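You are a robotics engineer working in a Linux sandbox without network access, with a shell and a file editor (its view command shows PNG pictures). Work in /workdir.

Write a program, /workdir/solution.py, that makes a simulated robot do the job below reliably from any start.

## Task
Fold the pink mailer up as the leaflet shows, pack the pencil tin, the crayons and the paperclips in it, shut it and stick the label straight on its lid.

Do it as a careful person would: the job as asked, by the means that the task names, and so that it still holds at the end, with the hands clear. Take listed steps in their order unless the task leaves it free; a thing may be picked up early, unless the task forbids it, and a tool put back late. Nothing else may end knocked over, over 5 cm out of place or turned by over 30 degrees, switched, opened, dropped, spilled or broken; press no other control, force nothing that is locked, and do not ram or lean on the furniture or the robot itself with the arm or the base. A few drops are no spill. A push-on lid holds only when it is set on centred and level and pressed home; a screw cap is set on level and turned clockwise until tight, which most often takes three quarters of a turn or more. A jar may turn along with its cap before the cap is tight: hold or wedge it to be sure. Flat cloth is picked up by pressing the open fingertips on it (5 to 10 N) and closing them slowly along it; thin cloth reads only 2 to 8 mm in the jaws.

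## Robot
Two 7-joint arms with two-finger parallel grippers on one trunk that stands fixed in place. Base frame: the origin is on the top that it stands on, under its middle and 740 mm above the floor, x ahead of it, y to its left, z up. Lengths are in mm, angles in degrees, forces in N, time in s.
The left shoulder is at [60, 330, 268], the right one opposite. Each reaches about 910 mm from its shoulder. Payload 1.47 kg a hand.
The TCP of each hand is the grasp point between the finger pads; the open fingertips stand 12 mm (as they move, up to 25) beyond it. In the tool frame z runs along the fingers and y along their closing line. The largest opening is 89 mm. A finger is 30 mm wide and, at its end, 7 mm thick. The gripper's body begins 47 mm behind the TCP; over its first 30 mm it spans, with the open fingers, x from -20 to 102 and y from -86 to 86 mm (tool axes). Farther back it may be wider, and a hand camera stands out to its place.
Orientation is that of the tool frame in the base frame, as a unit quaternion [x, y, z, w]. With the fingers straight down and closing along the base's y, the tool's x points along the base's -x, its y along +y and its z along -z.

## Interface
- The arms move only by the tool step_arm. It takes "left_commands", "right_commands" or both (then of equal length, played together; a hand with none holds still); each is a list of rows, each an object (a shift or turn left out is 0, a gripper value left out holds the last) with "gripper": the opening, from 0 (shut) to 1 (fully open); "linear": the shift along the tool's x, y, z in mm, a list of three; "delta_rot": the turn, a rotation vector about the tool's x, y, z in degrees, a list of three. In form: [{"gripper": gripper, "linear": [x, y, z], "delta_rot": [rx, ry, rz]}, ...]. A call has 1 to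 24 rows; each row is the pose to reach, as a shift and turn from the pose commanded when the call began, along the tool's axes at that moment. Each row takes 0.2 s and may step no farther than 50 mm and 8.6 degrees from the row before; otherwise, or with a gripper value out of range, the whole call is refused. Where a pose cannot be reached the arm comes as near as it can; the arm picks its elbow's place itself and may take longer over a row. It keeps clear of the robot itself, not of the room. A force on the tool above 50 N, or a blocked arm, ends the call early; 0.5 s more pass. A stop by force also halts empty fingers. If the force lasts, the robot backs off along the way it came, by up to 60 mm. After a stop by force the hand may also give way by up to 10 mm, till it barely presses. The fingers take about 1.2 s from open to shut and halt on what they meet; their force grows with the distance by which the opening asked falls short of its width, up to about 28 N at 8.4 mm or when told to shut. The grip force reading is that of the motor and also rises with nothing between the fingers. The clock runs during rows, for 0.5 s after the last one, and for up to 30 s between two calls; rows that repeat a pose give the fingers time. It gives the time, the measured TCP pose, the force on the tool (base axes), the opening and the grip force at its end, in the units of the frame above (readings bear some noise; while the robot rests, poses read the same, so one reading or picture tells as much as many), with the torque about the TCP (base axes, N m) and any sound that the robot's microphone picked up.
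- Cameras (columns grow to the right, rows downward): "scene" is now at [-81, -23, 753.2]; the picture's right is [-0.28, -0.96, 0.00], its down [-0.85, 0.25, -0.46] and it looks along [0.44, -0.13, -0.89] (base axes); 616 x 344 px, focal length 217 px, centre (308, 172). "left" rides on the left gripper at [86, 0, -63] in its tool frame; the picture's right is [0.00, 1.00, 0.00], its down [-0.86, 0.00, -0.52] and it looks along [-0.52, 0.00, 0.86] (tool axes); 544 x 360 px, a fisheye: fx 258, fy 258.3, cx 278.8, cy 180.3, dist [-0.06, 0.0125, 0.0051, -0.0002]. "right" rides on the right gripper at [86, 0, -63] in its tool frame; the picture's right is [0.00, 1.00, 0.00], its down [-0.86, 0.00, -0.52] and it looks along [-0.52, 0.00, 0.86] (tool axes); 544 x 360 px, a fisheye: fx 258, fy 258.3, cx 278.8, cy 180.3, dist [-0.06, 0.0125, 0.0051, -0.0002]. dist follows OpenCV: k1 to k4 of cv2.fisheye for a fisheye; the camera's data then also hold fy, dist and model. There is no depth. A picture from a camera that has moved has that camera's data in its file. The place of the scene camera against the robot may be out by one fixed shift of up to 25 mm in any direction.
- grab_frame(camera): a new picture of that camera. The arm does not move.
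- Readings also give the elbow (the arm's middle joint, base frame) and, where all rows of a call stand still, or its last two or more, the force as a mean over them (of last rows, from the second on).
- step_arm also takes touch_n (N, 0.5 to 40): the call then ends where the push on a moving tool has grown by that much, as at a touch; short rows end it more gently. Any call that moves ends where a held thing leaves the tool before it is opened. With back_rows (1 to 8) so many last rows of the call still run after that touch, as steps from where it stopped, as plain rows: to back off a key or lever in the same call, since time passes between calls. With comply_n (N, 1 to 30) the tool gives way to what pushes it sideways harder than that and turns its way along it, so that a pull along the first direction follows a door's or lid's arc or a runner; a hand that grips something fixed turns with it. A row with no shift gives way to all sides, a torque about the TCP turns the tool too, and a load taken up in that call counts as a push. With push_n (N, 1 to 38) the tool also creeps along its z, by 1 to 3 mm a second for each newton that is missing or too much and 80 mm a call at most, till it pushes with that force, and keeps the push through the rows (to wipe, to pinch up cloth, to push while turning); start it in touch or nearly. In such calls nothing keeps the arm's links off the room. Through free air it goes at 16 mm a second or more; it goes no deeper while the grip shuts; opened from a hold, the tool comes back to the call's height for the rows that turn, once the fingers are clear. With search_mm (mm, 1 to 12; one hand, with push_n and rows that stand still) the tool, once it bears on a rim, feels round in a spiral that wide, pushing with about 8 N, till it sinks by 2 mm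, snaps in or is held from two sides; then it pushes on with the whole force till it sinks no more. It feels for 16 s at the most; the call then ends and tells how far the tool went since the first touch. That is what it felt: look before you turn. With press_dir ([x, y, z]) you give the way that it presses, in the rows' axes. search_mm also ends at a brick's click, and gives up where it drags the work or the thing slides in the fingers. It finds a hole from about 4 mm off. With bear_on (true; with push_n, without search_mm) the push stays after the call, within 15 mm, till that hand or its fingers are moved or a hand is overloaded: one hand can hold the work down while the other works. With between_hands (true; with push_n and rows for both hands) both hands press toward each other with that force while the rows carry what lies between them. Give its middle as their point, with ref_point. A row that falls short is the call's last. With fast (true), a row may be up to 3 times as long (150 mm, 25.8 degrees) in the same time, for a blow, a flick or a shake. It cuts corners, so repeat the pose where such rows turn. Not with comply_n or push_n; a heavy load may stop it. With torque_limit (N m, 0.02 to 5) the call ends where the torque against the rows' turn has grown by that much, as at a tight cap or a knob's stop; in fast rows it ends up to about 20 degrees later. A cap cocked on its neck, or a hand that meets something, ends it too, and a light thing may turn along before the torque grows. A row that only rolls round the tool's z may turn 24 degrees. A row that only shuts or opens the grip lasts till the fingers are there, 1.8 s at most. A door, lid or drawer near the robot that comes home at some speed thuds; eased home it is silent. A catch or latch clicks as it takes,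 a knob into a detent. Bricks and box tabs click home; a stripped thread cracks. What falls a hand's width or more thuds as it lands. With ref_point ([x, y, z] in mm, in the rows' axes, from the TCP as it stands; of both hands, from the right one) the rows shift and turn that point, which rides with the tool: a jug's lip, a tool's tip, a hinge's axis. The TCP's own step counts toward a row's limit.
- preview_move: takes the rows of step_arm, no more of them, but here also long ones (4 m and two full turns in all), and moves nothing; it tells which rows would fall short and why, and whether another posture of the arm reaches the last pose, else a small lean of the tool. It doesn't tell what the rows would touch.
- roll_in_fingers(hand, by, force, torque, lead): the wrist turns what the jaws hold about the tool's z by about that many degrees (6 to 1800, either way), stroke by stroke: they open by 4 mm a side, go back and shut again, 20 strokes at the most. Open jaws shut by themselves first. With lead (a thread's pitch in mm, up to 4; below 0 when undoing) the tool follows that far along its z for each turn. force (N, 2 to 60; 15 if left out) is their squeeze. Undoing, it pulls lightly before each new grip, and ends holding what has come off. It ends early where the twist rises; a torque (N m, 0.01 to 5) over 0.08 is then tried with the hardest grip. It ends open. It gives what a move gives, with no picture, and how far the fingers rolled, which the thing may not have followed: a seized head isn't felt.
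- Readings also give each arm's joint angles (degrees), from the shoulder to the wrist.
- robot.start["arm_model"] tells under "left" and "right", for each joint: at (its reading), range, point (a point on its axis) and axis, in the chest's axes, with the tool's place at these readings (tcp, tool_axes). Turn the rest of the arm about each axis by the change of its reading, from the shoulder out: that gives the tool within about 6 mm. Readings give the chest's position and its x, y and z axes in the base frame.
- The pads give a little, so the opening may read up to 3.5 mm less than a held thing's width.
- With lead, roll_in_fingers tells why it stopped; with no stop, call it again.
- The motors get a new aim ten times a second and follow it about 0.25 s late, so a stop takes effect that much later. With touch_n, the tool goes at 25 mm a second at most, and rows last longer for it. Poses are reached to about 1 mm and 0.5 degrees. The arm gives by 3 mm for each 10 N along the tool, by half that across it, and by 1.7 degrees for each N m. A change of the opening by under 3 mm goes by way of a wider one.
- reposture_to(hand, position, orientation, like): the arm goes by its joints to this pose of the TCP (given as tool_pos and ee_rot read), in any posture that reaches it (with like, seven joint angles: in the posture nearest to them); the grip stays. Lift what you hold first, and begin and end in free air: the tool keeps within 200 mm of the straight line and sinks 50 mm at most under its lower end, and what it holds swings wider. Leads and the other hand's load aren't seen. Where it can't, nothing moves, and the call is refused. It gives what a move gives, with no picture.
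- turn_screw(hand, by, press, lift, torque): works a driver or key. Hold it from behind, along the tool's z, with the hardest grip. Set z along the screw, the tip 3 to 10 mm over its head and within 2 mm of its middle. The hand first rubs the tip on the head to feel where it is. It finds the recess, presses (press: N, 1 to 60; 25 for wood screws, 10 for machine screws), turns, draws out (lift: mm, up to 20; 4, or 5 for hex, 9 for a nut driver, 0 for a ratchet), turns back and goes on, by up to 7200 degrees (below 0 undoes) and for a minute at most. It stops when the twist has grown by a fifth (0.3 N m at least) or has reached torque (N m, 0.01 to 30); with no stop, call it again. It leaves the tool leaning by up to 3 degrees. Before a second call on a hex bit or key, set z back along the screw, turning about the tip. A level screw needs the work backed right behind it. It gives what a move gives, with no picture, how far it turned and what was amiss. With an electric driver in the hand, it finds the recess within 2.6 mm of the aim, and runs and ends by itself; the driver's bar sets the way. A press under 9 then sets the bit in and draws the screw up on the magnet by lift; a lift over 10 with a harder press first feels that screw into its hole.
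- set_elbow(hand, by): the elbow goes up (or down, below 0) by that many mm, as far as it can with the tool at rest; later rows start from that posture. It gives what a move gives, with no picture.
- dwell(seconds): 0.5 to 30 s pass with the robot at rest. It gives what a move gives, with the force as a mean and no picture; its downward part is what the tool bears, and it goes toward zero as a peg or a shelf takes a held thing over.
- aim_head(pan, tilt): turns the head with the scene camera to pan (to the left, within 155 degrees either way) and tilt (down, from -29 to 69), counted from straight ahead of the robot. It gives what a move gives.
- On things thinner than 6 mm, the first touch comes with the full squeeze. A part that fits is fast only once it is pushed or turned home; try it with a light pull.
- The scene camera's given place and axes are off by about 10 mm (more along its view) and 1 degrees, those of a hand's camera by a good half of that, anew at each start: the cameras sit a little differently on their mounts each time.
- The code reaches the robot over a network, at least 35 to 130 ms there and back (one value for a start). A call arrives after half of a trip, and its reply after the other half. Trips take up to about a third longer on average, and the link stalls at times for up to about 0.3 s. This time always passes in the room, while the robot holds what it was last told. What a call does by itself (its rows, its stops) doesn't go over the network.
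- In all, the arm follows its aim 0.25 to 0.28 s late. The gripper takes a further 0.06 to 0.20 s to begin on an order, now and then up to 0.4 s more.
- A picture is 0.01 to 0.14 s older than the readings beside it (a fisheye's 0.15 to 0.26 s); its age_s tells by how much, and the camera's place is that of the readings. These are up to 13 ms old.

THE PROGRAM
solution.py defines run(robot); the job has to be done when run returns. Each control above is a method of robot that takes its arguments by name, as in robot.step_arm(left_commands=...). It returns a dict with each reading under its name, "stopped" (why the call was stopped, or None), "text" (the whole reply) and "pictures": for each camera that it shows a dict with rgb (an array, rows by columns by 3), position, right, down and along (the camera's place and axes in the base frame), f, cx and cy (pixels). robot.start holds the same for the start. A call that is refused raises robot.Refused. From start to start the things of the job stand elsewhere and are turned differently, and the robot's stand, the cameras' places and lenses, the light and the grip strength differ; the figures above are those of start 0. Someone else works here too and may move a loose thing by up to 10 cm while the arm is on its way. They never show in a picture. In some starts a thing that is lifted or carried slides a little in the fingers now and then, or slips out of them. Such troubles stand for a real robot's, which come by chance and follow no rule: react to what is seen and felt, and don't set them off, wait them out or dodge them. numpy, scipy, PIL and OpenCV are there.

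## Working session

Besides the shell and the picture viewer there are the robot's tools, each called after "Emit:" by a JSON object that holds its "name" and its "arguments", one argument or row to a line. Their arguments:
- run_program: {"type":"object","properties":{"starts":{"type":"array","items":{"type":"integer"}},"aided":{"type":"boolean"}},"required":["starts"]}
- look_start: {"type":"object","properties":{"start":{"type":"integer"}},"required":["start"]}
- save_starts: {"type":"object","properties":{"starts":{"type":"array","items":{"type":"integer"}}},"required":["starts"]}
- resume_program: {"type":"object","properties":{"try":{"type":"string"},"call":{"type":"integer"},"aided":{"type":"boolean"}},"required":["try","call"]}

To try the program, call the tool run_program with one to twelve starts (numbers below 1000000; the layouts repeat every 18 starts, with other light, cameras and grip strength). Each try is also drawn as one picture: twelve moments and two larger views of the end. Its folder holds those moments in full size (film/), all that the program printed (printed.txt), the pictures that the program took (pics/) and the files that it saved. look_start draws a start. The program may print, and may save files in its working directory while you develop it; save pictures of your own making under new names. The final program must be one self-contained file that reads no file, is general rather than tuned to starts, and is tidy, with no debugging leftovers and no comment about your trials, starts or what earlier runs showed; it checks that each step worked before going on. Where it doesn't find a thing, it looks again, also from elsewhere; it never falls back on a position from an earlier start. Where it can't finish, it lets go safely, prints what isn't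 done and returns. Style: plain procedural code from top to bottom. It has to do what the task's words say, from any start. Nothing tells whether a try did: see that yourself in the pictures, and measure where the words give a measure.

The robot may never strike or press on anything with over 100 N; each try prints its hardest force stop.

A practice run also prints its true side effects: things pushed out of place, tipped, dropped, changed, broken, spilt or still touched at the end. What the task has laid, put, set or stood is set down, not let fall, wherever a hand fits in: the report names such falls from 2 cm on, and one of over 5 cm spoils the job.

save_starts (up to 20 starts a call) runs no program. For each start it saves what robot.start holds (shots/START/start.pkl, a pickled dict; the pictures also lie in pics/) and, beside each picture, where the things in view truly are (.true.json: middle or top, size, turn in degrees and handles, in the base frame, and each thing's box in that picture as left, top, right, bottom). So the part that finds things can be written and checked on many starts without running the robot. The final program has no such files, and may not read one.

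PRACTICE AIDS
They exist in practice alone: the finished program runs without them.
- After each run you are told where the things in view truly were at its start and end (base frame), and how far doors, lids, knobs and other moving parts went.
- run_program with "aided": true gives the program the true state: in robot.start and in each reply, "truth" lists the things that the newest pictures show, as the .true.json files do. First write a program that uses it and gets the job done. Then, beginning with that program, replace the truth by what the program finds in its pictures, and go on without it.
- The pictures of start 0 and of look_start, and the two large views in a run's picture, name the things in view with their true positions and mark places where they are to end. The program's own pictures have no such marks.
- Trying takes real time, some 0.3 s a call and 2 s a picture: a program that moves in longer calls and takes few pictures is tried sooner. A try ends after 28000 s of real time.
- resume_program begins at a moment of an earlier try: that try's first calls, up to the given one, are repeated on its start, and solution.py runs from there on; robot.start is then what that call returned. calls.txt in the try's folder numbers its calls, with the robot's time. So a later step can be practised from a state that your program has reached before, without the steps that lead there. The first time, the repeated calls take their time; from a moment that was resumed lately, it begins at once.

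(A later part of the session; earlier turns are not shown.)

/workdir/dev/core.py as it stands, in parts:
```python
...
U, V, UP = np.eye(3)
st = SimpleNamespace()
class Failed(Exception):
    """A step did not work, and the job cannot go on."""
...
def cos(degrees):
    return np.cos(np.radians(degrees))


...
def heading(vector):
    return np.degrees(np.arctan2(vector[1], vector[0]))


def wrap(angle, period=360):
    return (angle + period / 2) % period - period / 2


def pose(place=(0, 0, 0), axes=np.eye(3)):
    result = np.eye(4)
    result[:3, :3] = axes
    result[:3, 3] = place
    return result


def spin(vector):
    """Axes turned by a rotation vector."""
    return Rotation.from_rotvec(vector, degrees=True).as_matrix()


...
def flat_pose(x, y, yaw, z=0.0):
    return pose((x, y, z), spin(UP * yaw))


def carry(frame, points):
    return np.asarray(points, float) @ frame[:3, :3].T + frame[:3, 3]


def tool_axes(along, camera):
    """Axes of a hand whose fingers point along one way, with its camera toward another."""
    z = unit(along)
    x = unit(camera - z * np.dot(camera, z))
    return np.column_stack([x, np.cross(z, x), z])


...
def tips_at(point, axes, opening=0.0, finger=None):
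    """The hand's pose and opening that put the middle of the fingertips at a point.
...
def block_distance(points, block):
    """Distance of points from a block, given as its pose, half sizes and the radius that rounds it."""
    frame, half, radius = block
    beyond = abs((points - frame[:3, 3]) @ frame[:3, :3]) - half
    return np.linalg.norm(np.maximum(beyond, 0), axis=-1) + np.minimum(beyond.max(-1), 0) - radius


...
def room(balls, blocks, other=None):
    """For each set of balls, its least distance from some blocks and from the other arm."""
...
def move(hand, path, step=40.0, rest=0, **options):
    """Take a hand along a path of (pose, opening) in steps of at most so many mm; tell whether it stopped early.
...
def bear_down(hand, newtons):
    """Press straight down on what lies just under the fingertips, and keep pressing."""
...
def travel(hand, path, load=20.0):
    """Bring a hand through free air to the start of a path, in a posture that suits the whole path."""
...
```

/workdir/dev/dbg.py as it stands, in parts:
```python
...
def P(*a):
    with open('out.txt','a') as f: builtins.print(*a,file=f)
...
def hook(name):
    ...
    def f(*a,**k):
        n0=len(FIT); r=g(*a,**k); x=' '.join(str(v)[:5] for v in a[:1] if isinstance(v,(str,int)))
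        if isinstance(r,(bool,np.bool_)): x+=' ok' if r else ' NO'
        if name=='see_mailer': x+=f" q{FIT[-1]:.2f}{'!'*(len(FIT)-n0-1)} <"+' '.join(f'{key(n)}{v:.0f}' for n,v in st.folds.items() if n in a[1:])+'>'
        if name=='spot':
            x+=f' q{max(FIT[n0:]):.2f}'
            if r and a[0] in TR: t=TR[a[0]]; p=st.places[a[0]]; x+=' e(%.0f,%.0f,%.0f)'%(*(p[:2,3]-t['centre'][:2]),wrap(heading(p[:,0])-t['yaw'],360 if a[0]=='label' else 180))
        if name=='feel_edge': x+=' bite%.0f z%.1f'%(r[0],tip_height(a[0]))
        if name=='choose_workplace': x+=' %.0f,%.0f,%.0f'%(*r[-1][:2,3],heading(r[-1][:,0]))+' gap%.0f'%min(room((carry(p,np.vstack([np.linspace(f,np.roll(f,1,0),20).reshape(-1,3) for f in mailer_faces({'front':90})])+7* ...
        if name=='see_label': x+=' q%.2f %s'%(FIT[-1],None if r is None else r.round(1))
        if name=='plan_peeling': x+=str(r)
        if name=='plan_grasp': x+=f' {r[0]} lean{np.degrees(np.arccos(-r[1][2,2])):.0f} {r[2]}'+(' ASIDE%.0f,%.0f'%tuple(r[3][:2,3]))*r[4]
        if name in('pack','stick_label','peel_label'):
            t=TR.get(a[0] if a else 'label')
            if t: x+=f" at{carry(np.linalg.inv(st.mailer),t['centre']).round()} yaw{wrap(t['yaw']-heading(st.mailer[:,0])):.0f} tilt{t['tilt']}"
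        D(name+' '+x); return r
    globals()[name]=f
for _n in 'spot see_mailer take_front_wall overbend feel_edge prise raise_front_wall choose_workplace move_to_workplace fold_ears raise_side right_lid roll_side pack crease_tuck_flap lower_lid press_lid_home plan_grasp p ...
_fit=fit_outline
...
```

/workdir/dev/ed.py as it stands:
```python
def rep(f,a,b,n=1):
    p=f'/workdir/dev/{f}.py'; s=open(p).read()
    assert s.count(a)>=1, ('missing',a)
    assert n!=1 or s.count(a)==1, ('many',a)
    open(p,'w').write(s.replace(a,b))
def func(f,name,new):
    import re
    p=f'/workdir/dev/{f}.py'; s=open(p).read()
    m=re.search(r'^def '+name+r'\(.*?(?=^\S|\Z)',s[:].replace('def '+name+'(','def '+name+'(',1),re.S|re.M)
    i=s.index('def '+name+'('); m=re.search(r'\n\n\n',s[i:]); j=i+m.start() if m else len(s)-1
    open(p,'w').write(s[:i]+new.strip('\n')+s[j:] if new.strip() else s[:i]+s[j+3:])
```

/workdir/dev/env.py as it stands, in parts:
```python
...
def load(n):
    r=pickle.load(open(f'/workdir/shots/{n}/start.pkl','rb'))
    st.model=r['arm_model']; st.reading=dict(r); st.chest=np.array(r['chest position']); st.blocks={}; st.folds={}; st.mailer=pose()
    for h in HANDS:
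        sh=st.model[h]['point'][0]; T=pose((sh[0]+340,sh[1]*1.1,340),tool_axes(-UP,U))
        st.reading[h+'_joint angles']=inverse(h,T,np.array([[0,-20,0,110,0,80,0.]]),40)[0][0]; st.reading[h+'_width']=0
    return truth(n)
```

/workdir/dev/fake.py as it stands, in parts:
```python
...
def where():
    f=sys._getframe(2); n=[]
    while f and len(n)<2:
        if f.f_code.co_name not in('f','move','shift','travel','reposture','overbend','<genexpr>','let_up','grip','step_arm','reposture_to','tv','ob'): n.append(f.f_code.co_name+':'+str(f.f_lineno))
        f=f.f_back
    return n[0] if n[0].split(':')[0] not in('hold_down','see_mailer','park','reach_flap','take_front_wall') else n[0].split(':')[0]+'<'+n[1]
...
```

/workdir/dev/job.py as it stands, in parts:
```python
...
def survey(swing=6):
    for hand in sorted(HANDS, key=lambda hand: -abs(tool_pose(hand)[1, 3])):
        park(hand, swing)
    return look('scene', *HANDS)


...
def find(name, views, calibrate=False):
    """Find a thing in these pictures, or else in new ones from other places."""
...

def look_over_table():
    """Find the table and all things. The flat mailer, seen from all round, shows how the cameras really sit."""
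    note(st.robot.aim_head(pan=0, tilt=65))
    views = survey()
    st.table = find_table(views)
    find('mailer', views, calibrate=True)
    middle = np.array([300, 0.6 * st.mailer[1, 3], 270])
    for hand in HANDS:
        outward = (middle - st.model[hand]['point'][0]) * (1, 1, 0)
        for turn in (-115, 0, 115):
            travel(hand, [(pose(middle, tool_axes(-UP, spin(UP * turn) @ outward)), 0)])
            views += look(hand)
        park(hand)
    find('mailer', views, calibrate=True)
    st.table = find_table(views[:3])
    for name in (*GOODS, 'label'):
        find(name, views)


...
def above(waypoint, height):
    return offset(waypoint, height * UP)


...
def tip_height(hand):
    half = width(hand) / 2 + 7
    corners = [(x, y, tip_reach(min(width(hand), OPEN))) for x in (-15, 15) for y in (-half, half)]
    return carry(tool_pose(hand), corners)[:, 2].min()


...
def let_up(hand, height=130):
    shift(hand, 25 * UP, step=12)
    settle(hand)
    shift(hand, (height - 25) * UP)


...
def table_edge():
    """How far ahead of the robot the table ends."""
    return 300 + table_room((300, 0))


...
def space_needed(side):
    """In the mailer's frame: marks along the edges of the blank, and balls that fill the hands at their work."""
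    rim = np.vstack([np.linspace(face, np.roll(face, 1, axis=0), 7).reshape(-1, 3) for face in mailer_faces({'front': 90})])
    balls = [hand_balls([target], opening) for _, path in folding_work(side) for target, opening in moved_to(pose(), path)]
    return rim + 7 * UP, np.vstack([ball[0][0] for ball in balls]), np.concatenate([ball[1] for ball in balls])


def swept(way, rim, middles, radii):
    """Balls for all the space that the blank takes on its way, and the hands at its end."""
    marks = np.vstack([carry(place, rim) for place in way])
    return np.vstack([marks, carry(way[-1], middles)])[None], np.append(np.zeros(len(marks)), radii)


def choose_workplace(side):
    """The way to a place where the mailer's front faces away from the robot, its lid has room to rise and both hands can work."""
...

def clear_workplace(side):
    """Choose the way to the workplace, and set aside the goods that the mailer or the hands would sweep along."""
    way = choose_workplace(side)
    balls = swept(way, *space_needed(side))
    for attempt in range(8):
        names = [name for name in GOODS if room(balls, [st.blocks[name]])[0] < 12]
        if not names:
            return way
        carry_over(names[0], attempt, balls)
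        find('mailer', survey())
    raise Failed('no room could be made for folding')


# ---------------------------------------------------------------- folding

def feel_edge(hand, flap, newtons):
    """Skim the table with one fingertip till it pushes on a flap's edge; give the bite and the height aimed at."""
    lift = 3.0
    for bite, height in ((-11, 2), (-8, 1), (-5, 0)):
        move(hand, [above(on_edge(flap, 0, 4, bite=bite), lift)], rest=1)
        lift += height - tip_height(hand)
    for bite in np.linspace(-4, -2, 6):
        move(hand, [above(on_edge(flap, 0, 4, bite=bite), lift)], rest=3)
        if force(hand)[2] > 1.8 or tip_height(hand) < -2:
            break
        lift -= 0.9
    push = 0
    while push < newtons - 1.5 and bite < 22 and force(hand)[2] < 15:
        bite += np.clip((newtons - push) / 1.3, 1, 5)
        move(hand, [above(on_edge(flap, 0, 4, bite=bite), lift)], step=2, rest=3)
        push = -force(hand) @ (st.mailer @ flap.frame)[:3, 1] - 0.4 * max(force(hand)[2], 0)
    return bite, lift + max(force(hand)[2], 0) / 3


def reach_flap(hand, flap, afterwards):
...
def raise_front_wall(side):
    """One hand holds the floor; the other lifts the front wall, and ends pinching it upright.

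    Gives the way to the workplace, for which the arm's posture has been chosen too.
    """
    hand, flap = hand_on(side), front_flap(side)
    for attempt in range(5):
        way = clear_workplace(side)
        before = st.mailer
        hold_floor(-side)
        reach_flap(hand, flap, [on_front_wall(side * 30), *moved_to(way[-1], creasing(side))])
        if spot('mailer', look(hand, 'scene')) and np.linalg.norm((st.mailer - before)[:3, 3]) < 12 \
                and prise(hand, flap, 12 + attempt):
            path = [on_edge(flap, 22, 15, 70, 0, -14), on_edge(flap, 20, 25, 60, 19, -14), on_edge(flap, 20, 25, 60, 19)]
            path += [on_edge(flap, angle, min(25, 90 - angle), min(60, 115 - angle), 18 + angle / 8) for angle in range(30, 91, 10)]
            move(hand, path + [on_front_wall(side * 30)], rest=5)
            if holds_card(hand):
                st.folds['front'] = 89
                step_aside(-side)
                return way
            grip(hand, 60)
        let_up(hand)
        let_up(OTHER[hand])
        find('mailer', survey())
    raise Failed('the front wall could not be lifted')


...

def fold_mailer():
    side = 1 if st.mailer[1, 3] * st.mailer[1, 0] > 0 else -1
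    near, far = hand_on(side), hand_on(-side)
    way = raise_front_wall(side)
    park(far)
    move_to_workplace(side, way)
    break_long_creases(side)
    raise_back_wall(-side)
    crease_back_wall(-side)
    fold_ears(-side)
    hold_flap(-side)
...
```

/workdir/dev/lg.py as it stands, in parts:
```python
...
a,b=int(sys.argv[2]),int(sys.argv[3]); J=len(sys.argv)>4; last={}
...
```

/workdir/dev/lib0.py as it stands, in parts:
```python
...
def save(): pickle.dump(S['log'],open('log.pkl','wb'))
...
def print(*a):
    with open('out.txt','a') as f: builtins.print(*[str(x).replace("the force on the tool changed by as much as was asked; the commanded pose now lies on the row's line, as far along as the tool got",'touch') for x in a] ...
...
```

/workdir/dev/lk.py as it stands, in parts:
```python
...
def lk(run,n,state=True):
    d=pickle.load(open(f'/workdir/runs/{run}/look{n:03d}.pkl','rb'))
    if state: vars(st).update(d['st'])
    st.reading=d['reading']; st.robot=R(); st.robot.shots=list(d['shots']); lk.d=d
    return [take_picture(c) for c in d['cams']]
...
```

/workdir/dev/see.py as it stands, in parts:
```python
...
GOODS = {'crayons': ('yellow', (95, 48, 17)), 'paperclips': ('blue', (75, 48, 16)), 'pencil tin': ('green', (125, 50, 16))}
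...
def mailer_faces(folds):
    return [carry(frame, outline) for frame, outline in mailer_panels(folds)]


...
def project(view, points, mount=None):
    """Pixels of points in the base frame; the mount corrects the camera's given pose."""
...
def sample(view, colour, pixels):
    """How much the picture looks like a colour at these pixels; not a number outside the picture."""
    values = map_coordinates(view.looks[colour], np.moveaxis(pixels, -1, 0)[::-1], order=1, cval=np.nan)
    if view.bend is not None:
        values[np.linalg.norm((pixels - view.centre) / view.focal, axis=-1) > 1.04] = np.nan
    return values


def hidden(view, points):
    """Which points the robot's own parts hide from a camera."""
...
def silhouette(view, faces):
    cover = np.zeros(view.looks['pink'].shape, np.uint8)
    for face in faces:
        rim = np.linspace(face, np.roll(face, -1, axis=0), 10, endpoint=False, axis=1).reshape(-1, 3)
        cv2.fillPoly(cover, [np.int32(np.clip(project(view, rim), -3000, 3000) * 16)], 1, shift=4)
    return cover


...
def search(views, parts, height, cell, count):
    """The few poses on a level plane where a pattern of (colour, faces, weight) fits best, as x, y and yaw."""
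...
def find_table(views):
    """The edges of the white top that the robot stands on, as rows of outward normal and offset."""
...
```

View /workdir/pics/a.png

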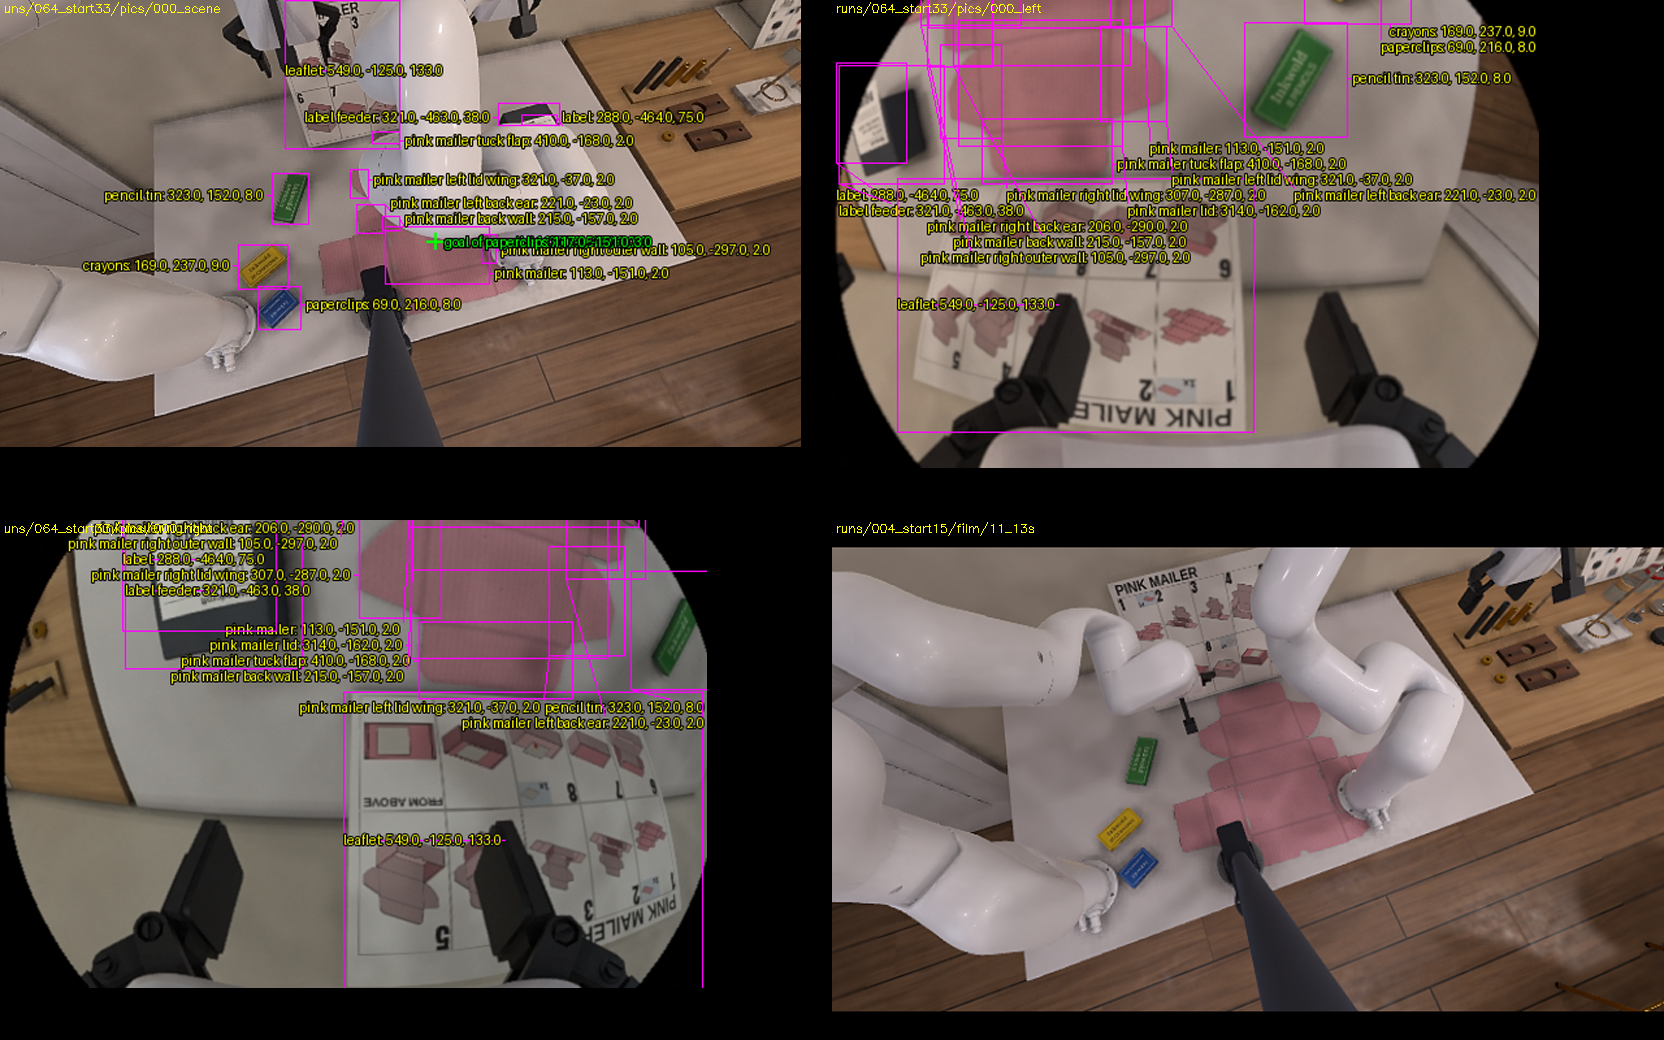

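```bash
cd /workdir; cat > /tmp/e.py <<'E'
import sys; sys.path.insert(0,'dev')
from ed import *
rep('job','''def look_over_table():''','''def find_leaflet(views):
    """Note the leaflet on its stand if it is ahead of the robot: its drawings are the spots off the mailer that look pink from all sides."""
    spots = np.mgrid[150:750:8, -700:700:8, 30:250:8].reshape(3, -1).T * 1.0
    votes = np.zeros((2, len(spots)))
    for view in views:
        pixels = project(view, spots)
        blank = cv2.dilate(silhouette(view, [carry(st.mailer, face) for face in mailer_faces({})]), np.ones((9, 9), np.uint8))
        pink = np.where(hidden(view, spots), np.nan, sample(view, 'pink', pixels)) - map_coordinates(blank, pixels.T[::-1], order=0)
        votes += pink > 0.6, pink < 0.6
    spots = spots[(votes[0] >= 4) & (votes[1] == 0)]
    if len(spots) > 40:
        along = np.linalg.svd(spots - spots.mean(0), full_matrices=False)[2][0]
        facing = flat_pose(0, 0, wrap(heading(along) - 90, 180)) @ pose(axes=spin(27 * V))
        local = carry(np.linalg.inv(facing), spots)
        middle = np.median(local[:, 0]) + 20, np.percentile(local[:, 1], (1, 99)).mean(), local[:, 2].mean() + 20
        st.blocks['leaflet'] = facing @ pose(middle), (20, 215, 160), 0


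def look_over_table():''')
rep('job','''    st.table = find_table(views[:3])
''','''    st.table = find_table(views[:3])
    find_leaflet(views)
''')
rep('job','''def clear_workplace(side):
    """Choose the way to the workplace, and set aside the goods that the mailer or the hands would sweep along."""
    way = choose_workplace(side)
    balls = swept(way, *space_needed(side))
    for attempt in range(8):
        names = [name for name in GOODS if room(balls, [st.blocks[name]])[0] < 12]
        if not names:
            return way
''','''def clear_away(balls):
    """Set aside the goods that lie in a space that the mailer or the hands are going to sweep."""
    for attempt in range(8):
        names = [name for name in GOODS if room(balls, [st.blocks[name]])[0] < 12]
        if not names:
            return
''')
rep('job','''    raise Failed('no room could be made for folding')
''','''    raise Failed('no room could be made for folding')


def turn_blank():
    """Unless the blank's front faces away from the robot, press two fingertips on its middle and spin it round."""
    for _ in range(5):
        turn, middle = wrap(90 - heading(st.mailer[:, 0])), carry(st.mailer, 55 * V)
        if abs(turn) < 48:
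            return
        pivots = np.insert(np.mgrid[130:300:5, -200:201:5].reshape(2, -1).T, 2, 0, axis=1)
        costs = sum(np.clip(308 - block_distance(pivots, block), 0, 8 if name in GOODS else 300) for name, block in st.blocks.items())
        pivot = pivots[np.argmin(costs + np.linalg.norm(pivots - middle, axis=1) / 10)]
        clear_away((pivot[None, None], np.array([290])))
        hand = 'left' if pivot[1] < 0 else 'right'
        stops = [(middle, 0)] + [(pivot, angle) for angle in np.linspace(0, turn, 9)]
        path = [tips_at(place + 3 * UP, tool_axes(-UP, spin(UP * (angle - turn / 2)) @ U), 70) for place, angle in stops]
        travel(hand, [above(path[0], 120), *path])
        move(hand, [above(path[0], 3)])
        bear_down(hand, 16)
        move(hand, [above(stop, 3) for stop in path], step=8, push_n=16, bear_on=True)
        let_up(hand)
        find('mailer', survey())
    raise Failed('the mailer could not be turned round')
''')
rep('job','''        way = clear_workplace(side)
''','''        way = choose_workplace(side)
        clear_away(swept(way, *space_needed(side)))
''')
rep('job','''def fold_mailer():
''','''def fold_mailer():
    turn_blank()
''')
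rep('dbg',"'spot see_mailer","'turn_blank spot see_mailer")
rep('dbg',"        if name=='see_label'","        if name=='turn_blank': x+=' %.0f,%.0f,%.0f'%(*st.mailer[:2,3],heading(st.mailer[:,0]))+(' leaflet %s %.0f'%(st.blocks['leaflet'][0][:3,3].round(),heading(st.blocks['leaflet'][0][:,0])) if 'leaflet' in st.blocks else '')\n        if name=='see_label'")
E
python /tmp/e.py; cat > dev/x6.py <<'E'

def fold_mailer():
    turn_blank(); raise Failed('test')
E
./b core see job dbg x6
```

```text
00:16:21
```

Emit:
{"name": "run_program", "arguments": {
  "starts": [15,33],
  "aided": true
}}

```text
start 15: the program ran to its end; ended at 208 s after 117 calls; force stops 0; side effects: none; picture: runs/066_start15/film.png
truly, at the start (base frame, mm): pink mailer middle [113.0, -151.0, 2.0], turned -93.0 degrees; pencil tin middle [323.0, 153.0, 8.0], turned 153.0 degrees; pink mailer inside top [117.0, -151.0, 3.0], turned -93.0 degrees; crayons middle [169.0, 237.0, 9.0], turned -62.0 degrees; paperclips middle [69.0, 216.0, 8.0], turned 121.0 degrees; label middle [289.0, -464.0, 75.0], turned -87.0 degrees; leaflet middle [549.0, -125.0, 133.0], turned -91.0 degrees; pink mailer left lid wing middle [321.0, -37.0, 2.0], turned to 0.0 degrees (shut 90.0, open 0.0); pink mailer right lid wing middle [307.0, -287.0, 2.0], turned to 0.0 degrees (shut 90.0, open 0.0); pink mailer tuck flap middle [410.0, -167.0, 2.0], turned to -0.0 degrees (shut 90.0, open 0.0); pink mailer lid middle [314.0, -162.0, 2.0], turned to -0.0 degrees (shut 90.0, open 0.0); label feeder middle [322.0, -463.0, 38.0], turned -87.0 degrees; pink mailer right back ear middle [206.0, -290.0, 2.0], turned to 0.0 degrees (shut 90.0, open 0.0); pink mailer left back ear middle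 [221.0, -23.0, 2.0], turned to 0.0 degrees (shut 90.0, open 0.0); pink mailer back wall middle [215.0, -156.0, 2.0], turned to -0.0 degrees (shut 90.0, open 0.0); pink mailer right outer wall middle [105.0, -297.0, 2.0], turned to -0.0 degrees (shut 90.0, open 0.0)
truly, at the end (base frame, mm): pink mailer middle [84.0, -125.0, 2.0], turned -93.0 degrees; pencil tin middle [323.0, 153.0, 8.0], turned 153.0 degrees; pink mailer inside top [88.0, -125.0, 3.0], turned -93.0 degrees; crayons middle [169.0, 237.0, 9.0], turned -62.0 degrees; paperclips middle [69.0, 216.0, 8.0], turned 121.0 degrees; label middle [289.0, -464.0, 75.0], turned -87.0 degrees; label feeder middle [322.0, -463.0, 38.0], turned -87.0 degrees
truly, parts that move: pink mailer left lid wing turns from 90 (shut) to 0 (open) degrees: 0 at the start, 0 to 0.1 on the way, 0.1 at the end; pink mailer right lid wing turns from 90 (shut) to 0 (open) degrees: 0 at the start, 0 to 0.1 on the way, 0.1 at the end; pink mailer tuck flap turns from 90 (shut) to 0 (open) degrees: -0 at the start, -0 to -0 on the way, 0 at the end; pink mailer lid turns from 90 (shut) to 0 (open) degrees: -0 at the start, -0 to -0 on the way, -0 at the end; pink mailer right back ear turns from 90 (shut) to 0 (open) degrees: 0 at the start, 0 to 1.1 on the way, 1.1 at the end; pink mailer left back ear turns from 90 (shut) to 0 (open) degrees: 0 at the start, 0 to 1.3 on the way, 1.2 at the end; pink mailer back wall turns from 90 (shut) to 0 (open) degrees: -0 at the start, -0 to -0 on the way, 0 at the end; pink mailer right outer wall turns from 90 (shut) to 0 (open) degrees: -0 at the start, -0 to 0.5 on the way, 0.1 at the end
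Stopped: the mailer could not be turned round. Not done: folding the mailer, packing it, shutting it, sticking the label on.

start 33: the program ran to its end; ended at 208 s after 112 calls; force stops 0; side effects: none; picture: runs/066_start33/film.png
truly, at the start (base frame, mm): pink mailer middle [113.0, -151.0, 2.0], turned -93.0 degrees; pencil tin middle [323.0, 152.0, 8.0], turned 153.0 degrees; pink mailer inside top [117.0, -151.0, 3.0], turned -93.0 degrees; crayons middle [169.0, 237.0, 9.0], turned -62.0 degrees; paperclips middle [69.0, 216.0, 8.0], turned 121.0 degrees; label middle [288.0, -464.0, 75.0], turned -87.0 degrees; label feeder middle [321.0, -463.0, 38.0], turned -87.0 degrees; pink mailer right lid wing middle [307.0, -287.0, 2.0], turned to 0.0 degrees (shut 90.0, open 0.0); leaflet middle [549.0, -125.0, 133.0], turned -91.0 degrees; pink mailer tuck flap middle [410.0, -168.0, 2.0], turned to -0.0 degrees (shut 90.0, open 0.0); pink mailer left lid wing middle [321.0, -37.0, 2.0], turned to 0.0 degrees (shut 90.0, open 0.0); pink mailer lid middle [314.0, -162.0, 2.0], turned to -0.0 degrees (shut 90.0, open 0.0); pink mailer right back ear middle [206.0, -290.0, 2.0], turned to 0.0 degrees (shut 90.0, open 0.0); pink mailer left back ear middle [221.0, -23.0, 2.0], turned to 0.0 degrees (shut 90.0, open 0.0); pink mailer back wall middle [215.0, -157.0, 2.0], turned to -0.0 degrees (shut 90.0, open 0.0); pink mailer right outer wall middle [105.0, -297.0, 2.0], turned to -0.0 degrees (shut 90.0, open 0.0)
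truly, at the end (base frame, mm): pink mailer middle [83.0, -125.0, 2.0], turned -94.0 degrees; pencil tin middle [323.0, 152.0, 8.0], turned 153.0 degrees; pink mailer inside top [87.0, -125.0, 3.0], turned -94.0 degrees; crayons middle [169.0, 237.0, 9.0], turned -62.0 degrees; paperclips middle [69.0, 216.0, 8.0], turned 121.0 degrees; label middle [288.0, -464.0, 75.0], turned -87.0 degrees; label feeder middle [321.0, -463.0, 38.0], turned -87.0 degrees
truly, parts that move: pink mailer right lid wing turns from 90 (shut) to 0 (open) degrees: 0 at the start, 0 to 0 on the way, 0 at the end; pink mailer tuck flap turns from 90 (shut) to 0 (open) degrees: -0 at the start, -0 to -0 on the way, 0 at the end; pink mailer left lid wing turns from 90 (shut) to 0 (open) degrees: 0 at the start, 0 to 0.4 on the way, 0.4 at the end; pink mailer lid turns from 90 (shut) to 0 (open) degrees: -0 at the start, -0 to 0.1 on the way, 0 at the end; pink mailer right back ear turns from 90 (shut) to 0 (open) degrees: 0 at the start, 0 to 0.1 on the way, 0.1 at the end; pink mailer left back ear turns from 90 (shut) to 0 (open) degrees: 0 at the start, 0 to 0.5 on the way, 0.4 at the end; pink mailer back wall turns from 90 (shut) to 0 (open) degrees: -0 at the start, -0 to -0 on the way, -0 at the end; pink mailer right outer wall turns from 90 (shut) to 0 (open) degrees: -0 at the start, -0 to 0.1 on the way, 0 at the end
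Stopped: the mailer could not be turned round. Not done: folding the mailer, packing it, shutting it, sticking the label on.
```

```bash
cd /workdir; cut -c1-200 runs/066_start15/out.txt | head -16; python dev/lg.py 066_start15 30 56 j | cut -c1-200; cat > /tmp/a.py <<'E'
import sys; sys.path.insert(0,'dev')
from lk import *
import glob
for r in('066_start15','066_start33'):
    n=int(sorted(glob.glob(f'runs/{r}/look*'))[-1][-7:-4]); lk(r,n); b=st.blocks['leaflet']; print(b[0].round(2)[:3],table_edge(), [round(float(block_distance(np.array(p),b))) for p in ((452,-125,0),(452+130,-125,260),(510,-335,100),(510,85,100),(510,95,100))])
E
python /tmp/a.py
```

```text
#9 14s spot maile ok q0.96 d(1,2,0.4)  
#29 47s spot maile ok q0.97 d(1,1,0.2)  
#29 47s spot crayo ok q0.85 e(-0,3,0) d(1,1,0.2)  
#29 47s spot paper ok q0.87 e(-1,3,2) d(1,1,0.2)  
#29 47s spot penci ok q0.92 e(0,-1,-0) d(1,1,0.2)  
#29 47s spot label ok q0.54 e(0,2,0) d(1,1,0.2)  
  #36 STOP stopped in row 3 (left hand): the held thing left the tool; the commanded pose is now the measured one
#44 81s spot maile ok q0.97 d(1,1,0.6)  
  #51 STOP stopped in row 3 (left hand): the held thing left the tool; the commanded pose is now the measured one
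  #52 STOP stopped in row 3 (left hand): the held thing left the tool; the commanded pose is now the measured one
#60 111s spot maile ok q0.95 d(1,1,0.5)  
  #68 STOP stopped in row 2 (left hand): the held thing left the tool; the commanded pose is now the measured one
#75 138s spot maile ok q0.96 d(1,1,-0.3)  
  #78 REFUSED reposture_to it found no way there; nothing moved [ 137. -128.  141.] [ 55.  38.  41.  87. 153. -64.  10.]
  #84 STOP stopped in row 3 (left hand): the held thing left the tool; the commanded pose is now the measured one
  #85 STOP stopped in row 3 (left hand): the held thing left the tool; the commanded pose is now the measured one
30 step 56 L tip[-530.7,255.8,321.3] w69 F[-0.0,0.0,0.1] [-6,-27,0,124,0,83,0]    
31 repo 60 L tip[0.1,54.8,122.7] w69 F[0.3,0.3,-0.2] [107,12,-31,119,8,51,160]    
32 step 61 L tip[0.1,55.3,5.0] w69 F[0.1,1.2,0.6] [102,26,-24,122,19,35,152]    
33 step 63 L tip[0.4,55.5,2.5] w72 F[-2.8,-0.6,13.8] [102,27,-24,122,19,35,152] push_n comply_n   
34 step 68 L tip[-26.4,16.1,-17.5] w76 F[-0.5,-0.0,9.1] [80,23,2,131,-1,26,46] push_n   
35 step 71 L tip[-25.2,15.8,-27.7] w77 F[0.6,-1.3,15.1] [68,25,12,130,-12,26,2] push_n   
36 step 72 L tip[-29.1,16.4,-8.8] w74 F[-1.0,-0.1,5.1] [67,22,14,131,-10,28,0]   stopped in row 3 (left hand): the held t 
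37 step 74 L tip[-27.3,16.4,29.0] w70 F[0.2,-0.9,0.2] [65,16,16,131,-8,34,-2]    
38 step 75 L tip[-24.5,15.9,134.9] w70 F[-0.1,-0.5,-0.4] [63,4,18,125,-2,51,-6]    
39 step 77 L tip[-24.7,15.8,128.6] w0 F[0.2,-0.1,-0.1] [63,4,18,125,-2,51,-6]    
40 repo 80 L tip[-530.1,256.8,315.5] w0 F[0.1,-0.3,-0.7] [-6,-27,0,124,0,82,0]    
41 dwel 81     
45 step 85 L tip[-513.7,284.2,321.1] w70 F[-0.0,0.0,0.0] [-6,-27,0,124,0,82,0]    
46 repo 89 L tip[0.7,54.8,122.8] w70 F[-0.4,-0.6,0.5] [104,8,-25,123,5,50,165]    
47 step 90 L tip[-0.8,54.3,4.1] w70 F[0.5,-0.4,-0.4] [104,23,-24,127,17,33,156]    
48 step 92 L tip[-0.2,54.0,2.7] w72 F[-2.6,-0.4,14.4] [103,23,-23,127,18,32,156] push_n comply_n   
49 step 98 L tip[-12.2,36.9,-23.1] w74 F[-0.2,-0.9,9.2] [73,24,8,131,-7,26,27] push_n   
50 step 100 L tip[-10.5,36.8,-27.7] w77 F[0.8,-0.7,12.1] [67,25,13,130,-13,25,2] push_n   
51 step 102 L tip[-15.8,35.4,-11.1] w76 F[-3.0,-1.6,6.7] [66,22,15,132,-12,28,2]   stopped in row 3 (left hand): the held t 
52 step 103 L tip[-9.4,37.9,10.4] w71 F[-0.2,-0.1,0.6] [65,19,16,131,-10,30,0]   stopped in row 3 (left hand): the held t 
53 step 104 L tip[-12.2,38.5,30.1] w69 F[0.0,1.2,0.0] [64,16,17,130,-9,35,-1]    
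54 step 105 L tip[-13.0,38.3,135.1] w69 F[-0.2,-0.4,0.3] [62,4,20,126,-2,51,-6]    
55 step 107 L tip[-13.3,38.3,128.9] w0 F[-0.0,-0.2,-0.1] [62,4,20,126,-2,51,-6]    
56 repo 110 L tip[-512.7,284.4,315.6] w0 F[0.1,0.8,0.2] [-5,-27,0,124,0,83,0]    
[[ 8.9000e-01  4.0000e-02  4.5000e-01  5.1890e+02]
 [-3.0000e-02  1.0000e+00 -2.0000e-02 -1.3709e+02]
 [-4.5000e-01  0.0000e+00  8.9000e-01  7.9280e+01]] 674.0 [4, 30, -9, 8, 17]
[[ 8.8000e-01  1.5000e-01  4.5000e-01  5.3106e+02]
 [-1.4000e-01  9.9000e-01 -7.0000e-02 -1.3063e+02]
 [-4.5000e-01  0.0000e+00  8.9000e-01  1.0438e+02]] 676.3883176904586 [3, 7, -9, 26, 28]
```

```bash
cd /workdir; ls runs/066_start15/film runs/066_start33/film | tr '\n' ' '; python dev/lg.py 066_start33 30 36 | cut -c1-200; cat > /tmp/a.py <<'E'
from PIL import Image
import glob,re
fs=[f for f in sorted(glob.glob('/workdir/runs/066_start15/film/*'))+sorted(glob.glob('/workdir/runs/066_start33/film/*')) if any(a<=int(re.search(r'_(\d+)s',f).group(1))<=b for a,b in((64,71),(93,100),(122,128),(155,162),(186,194)))]
print(fs)
W=Image.new('RGB',(1280,480))
for i,f in enumerate(fs[:2]): W.paste(Image.open(f).resize((1280,720)).crop((440,180,1080,660)),(640*i,0))
W.save('/workdir/pics/a.png')
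E
python /tmp/a.py
```

```text
runs/066_start15/film: 00_0s.png 01_14s.png 02_34s.png 03_55s.png 04_74s.png 05_89s.png 06_104s.png 07_118s.png 08_138s.png 09_168s.png 10_189s.png 11_208s.png  runs/066_start33/film: 00_0s.png 01_14s.png 02_35s.png 03_49s.png 04_71s.png 05_84s.png 06_107s.png 07_121s.png 08_143s.png 09_160s.png 10_182s.png 11_208s.png 30 repo 49 R tip[199.6,298.8,315.7] w0 F[0.8,0.2,0.2]    
31 step 57 L tip[-531.1,257.9,321.7] w70 F[0.0,-0.1,0.2]    
32 repo 61 L tip[0.2,54.4,123.0] w70 F[-0.8,-1.0,0.1]    
33 step 62 L tip[0.3,54.0,7.2] w70 F[1.7,0.5,0.7]    
34 step 65 L tip[0.2,54.9,2.8] w72 F[-2.5,-0.3,13.0] push_n comply_n   
35 step 71 L tip[-25.6,16.4,-17.6] w75 F[2.5,1.3,8.3] push_n   
36 step 73 L tip[-25.3,16.3,-27.6] w78 F[-2.1,-0.0,15.0] push_n   
['/workdir/runs/066_start15/film/10_189s.png', '/workdir/runs/066_start33/film/04_71s.png', '/workdir/runs/066_start33/film/09_160s.png']
```

View /workdir/pics/a.png

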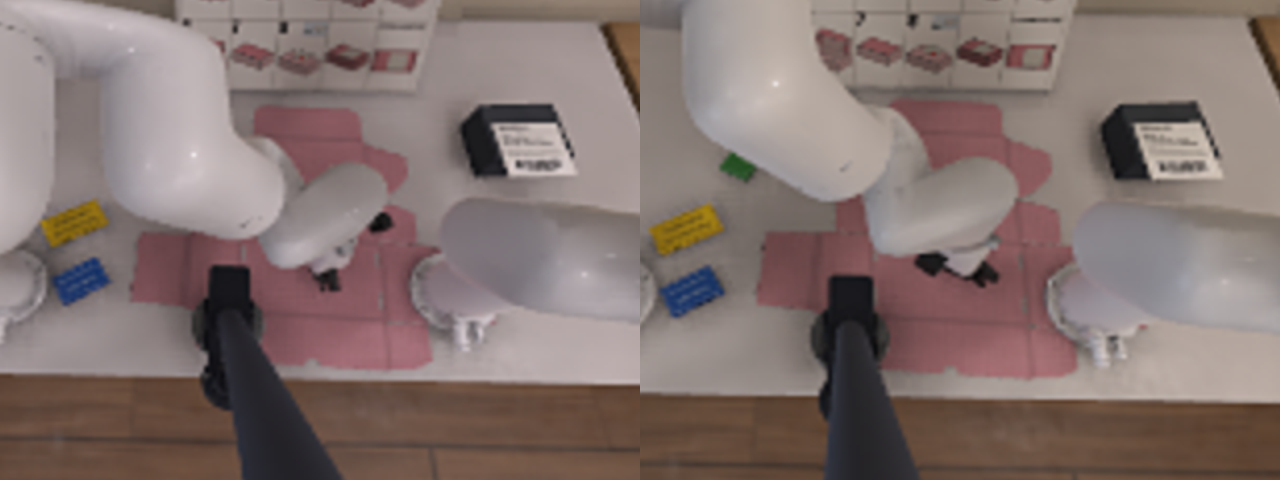

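```bash
cd /workdir; cat > dev/x6.py <<'E'

def fold_mailer():
    hand='left'; pivot=np.array([137,-128,0.]); 
    for opening,newtons,r,turn in ((0,28,0,35),(30,10,0,35),(0,28,100,35),(70,7,0,35),(0,12,0,35)):
        middle=carry(st.mailer,55*V)
        stops=[(middle,0)]+[(pivot,a) for a in np.linspace(0,turn,9)]
        path=[tips_at(p+3*UP+r*spin(UP*(a-turn/2))@U,tool_axes(-UP,spin(UP*(a-turn/2))@U),opening) for p,a in stops]
        travel(hand,[above(path[0],120),*path]); move(hand,[above(path[0],3)]); bear_down(hand,newtons)
        move(hand,[above(s,3) for s in path],step=8,push_n=newtons,bear_on=True); z=tip_height(hand)
        let_up(hand); y0=heading(st.mailer[:,0]); find('mailer',survey())
        P(opening,newtons,r,'z',round(z),'turned',round(wrap(heading(st.mailer[:,0])-y0)),carry(st.mailer,55*V).round())
    raise Failed('test')
E
./b core see job dbg x6
```

```text
00:20:43
```

Emit:
{"name": "run_program", "arguments": {
  "starts": [15],
  "aided": true
}}

```text
start 15: the program ran to its end; ended at 152 s after 94 calls; force stops 2, the hardest at 50 N; side effects: none; picture: runs/067_start15/film.png
truly, at the start (base frame, mm): pink mailer middle [113.0, -151.0, 2.0], turned -93.0 degrees; pencil tin middle [323.0, 153.0, 8.0], turned 153.0 degrees; pink mailer inside top [117.0, -151.0, 3.0], turned -93.0 degrees; crayons middle [169.0, 237.0, 9.0], turned -62.0 degrees; paperclips middle [69.0, 216.0, 8.0], turned 121.0 degrees; label middle [289.0, -464.0, 75.0], turned -87.0 degrees; leaflet middle [549.0, -125.0, 133.0], turned -91.0 degrees; pink mailer left lid wing middle [321.0, -37.0, 2.0], turned to 0.0 degrees (shut 90.0, open 0.0); pink mailer right lid wing middle [307.0, -287.0, 2.0], turned to 0.0 degrees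 (shut 90.0, open 0.0); pink mailer tuck flap middle [410.0, -167.0, 2.0], turned to -0.0 degrees (shut 90.0, open 0.0); pink mailer lid middle [314.0, -162.0, 2.0], turned to -0.0 degrees (shut 90.0, open 0.0); label feeder middle [322.0, -463.0, 38.0], turned -87.0 degrees; pink mailer right back ear middle [206.0, -290.0, 2.0], turned to 0.0 degrees (shut 90.0, open 0.0); pink mailer left back ear middle [221.0, -23.0, 2.0], turned to 0.0 degrees (shut 90.0, open 0.0); pink mailer back wall middle [215.0, -156.0, 2.0], turned to -0.0 degrees (shut 90.0, open 0.0); pink mailer right outer wall middle [105.0, -297.0, 2.0], turned to -0.0 degrees (shut 90.0, open 0.0)
truly, at the end (base frame, mm): pink mailer middle [85.0, -131.0, 2.0], turned -92.0 degrees; pencil tin middle [323.0, 153.0, 8.0], turned 153.0 degrees; pink mailer inside top [89.0, -131.0, 3.0], turned -92.0 degrees; crayons middle [169.0, 237.0, 9.0], turned -62.0 degrees; paperclips middle [69.0, 216.0, 8.0], turned 121.0 degrees; label middle [289.0, -464.0, 75.0], turned -87.0 degrees; label feeder middle [322.0, -463.0, 38.0], turned -87.0 degrees
truly, parts that move: pink mailer left lid wing turns from 90 (shut) to 0 (open) degrees: 0 at the start, 0 to 0.3 on the way, 0.3 at the end; pink mailer right lid wing turns from 90 (shut) to 0 (open) degrees: 0 at the start, 0 to 0.5 on the way, 0.5 at the end; pink mailer tuck flap turns from 90 (shut) to 0 (open) degrees: -0 at the start, -0 to -0 on the way, 0 at the end; pink mailer lid turns from 90 (shut) to 0 (open) degrees: -0 at the start, -0 to 0.1 on the way, -0 at the end; pink mailer right back ear turns from 90 (shut) to 0 (open) degrees: 0 at the start, 0 to 0.6 on the way, 0.6 at the end; pink mailer left back ear turns from 90 (shut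) to 0 (open) degrees: 0 at the start, 0 to 0.2 on the way, 0.2 at the end; pink mailer back wall turns from 90 (shut) to 0 (open) degrees: -0 at the start, -0 to -0 on the way, 0 at the end; pink mailer right outer wall turns from 90 (shut) to 0 (open) degrees: -0 at the start, -0 to 0.1 on the way, -0 at the end
Stopped: test. Not done: folding the mailer, packing it, shutting it, sticking the label on.
```

```bash
cd /workdir; grep -v spot runs/067_start15/out.txt | cut -c1-200
```

```text
  #33 STOP stopped in row 4 (left hand): the force on the tool passed its limit at 50 N (the readings are from after the stop); the commanded
0 28 0 z 3 turned 0 [ 166. -153.    0.]
30 10 0 z 3 turned 1 [ 145. -142.    0.]
  #57 STOP stopped in row 5 (left hand): the force on the tool passed its limit at 50 N (the readings are from after the stop); the commanded
0 28 100 z 3 turned 0 [ 144. -141.    0.]
70 7 0 z 3 turned 0 [ 141. -137.    0.]
0 12 0 z 3 turned 0 [ 139. -133.    0.]
Stopped: test. Not done: folding the mailer, packing it, shutting it, sticking the label on.
end 152 real 136 cpu 16
```

```bash
cd /workdir; python dev/lg.py 067_start15 30 88 | grep push_n | cut -c1-150; python - <<'E'
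import pickle
L=pickle.load(open('/workdir/runs/067_start15/log.pkl','rb'))
for n,name,kw,r in L:
    if 'push_n' in kw: print(n,r['left_wrist_torque'],end='; ')
E
```

```text
32 step 61 L tip[2.2,55.4,2.9] w0 F[-4.0,-0.9,21.2] push_n comply_n   
33 step 62 L tip[1.1,54.6,3.4] w0 F[-1.2,-0.9,1.8] push_n  stopped in row 4 (left hand): the force  
44 step 78 L tip[3.1,54.9,3.1] w30 F[-2.1,-1.0,8.6] push_n comply_n   
45 step 81 L tip[-21.0,25.7,3.4] w31 F[-2.2,2.1,12.0] push_n   
56 step 98 L tip[25.9,150.4,2.6] w0 F[-4.0,-1.4,20.6] push_n comply_n   
57 step 99 L tip[23.4,149.4,3.2] w0 F[-0.8,0.1,1.9] push_n  stopped in row 5 (left hand): the force  
68 step 115 L tip[0.9,54.5,3.1] w71 F[-1.3,-0.6,5.0] push_n comply_n   
69 step 118 L tip[-10.5,47.7,3.1] w71 F[0.8,-0.4,6.3] push_n   
80 step 134 L tip[2.3,55.4,2.8] w0 F[-2.1,-0.2,10.6] push_n comply_n   
81 step 137 L tip[-4.7,52.2,3.0] w0 F[-0.1,1.6,12.4] push_n   
32 [0.04, 0.04, -0.01]; 33 [0.0, 0.07, -0.04]; 44 [0.14, -0.01, 0.0]; 45 [0.14, -0.01, -0.17]; 56 [0.16, 0.12, 0.01]; 57 [0.08, 0.04, -0.02]; 68 [0.11, 0.01, 0.0]; 69 [-0.06, -0.01, -0.13]; 80 [0.06, 0.0, -0.01]; 81 [0.01, -0.05, -0.08]; 
```

```bash
cd /workdir; cat > /tmp/e.py <<'E'
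import sys; sys.path.insert(0,'dev')
from ed import *
func('job','turn_blank','''def turn_blank():
    """Till the blank's front faces away from the robot, press on one of its corners and draw that round its middle."""
    for _ in range(8):
        turn, middle = np.clip(wrap(90 - heading(st.mailer[:, 0])), -92, 92), carry(st.mailer, 55 * V)
        if abs(turn) < 45:
            return
        pivots = np.insert(np.mgrid[130:300:5, -200:201:5].reshape(2, -1).T, 2, 0, axis=1)
        costs = sum(np.clip(308 - block_distance(pivots, block), 0, 8 if name in GOODS else 300) for name, block in st.blocks.items())
        pivot = pivots[np.argmin(costs + np.linalg.norm(pivots - middle, axis=1) / 10)]
        clear_away((pivot[None, None], np.array([285])))
        spokes = carry(st.mailer, [(u, v, 3) for u in (-138, 138) for v in (-102, 212)]) - middle
        spoke = max(spokes, key=lambda spoke: cos(heading(spoke) + turn / 2))
        first, opening = tips_at(spoke, tool_axes(-UP, spoke), 30)
        stops = [pose(middle)] + [flat_pose(*pivot[:2], angle) for angle in np.linspace(0, turn, 16)]
        path, hand = [(stop @ first, opening) for stop in stops], 'left' if pivot[1] > 0 else 'right'
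        travel(hand, [above(path[0], 120), *path[::4]])
        move(hand, [above(path[0], 3)])
        bear_down(hand, 8)
        move(hand, [above(stop, 3) for stop in path], step=12, push_n=8, bear_on=True)
        let_up(hand)
        find('mailer', survey())
    raise Failed('the mailer could not be turned round')
''')
E
python /tmp/e.py; cat > dev/x6.py <<'E'

def fold_mailer():
    turn_blank(); raise Failed('test')
_sv=survey
def survey(*a):
    r=_sv(*a); P('   true',TR['pink mailer']['centre'],TR['pink mailer']['yaw']); return r
E
./b core see job dbg x6
```

```text
00:23:45
```

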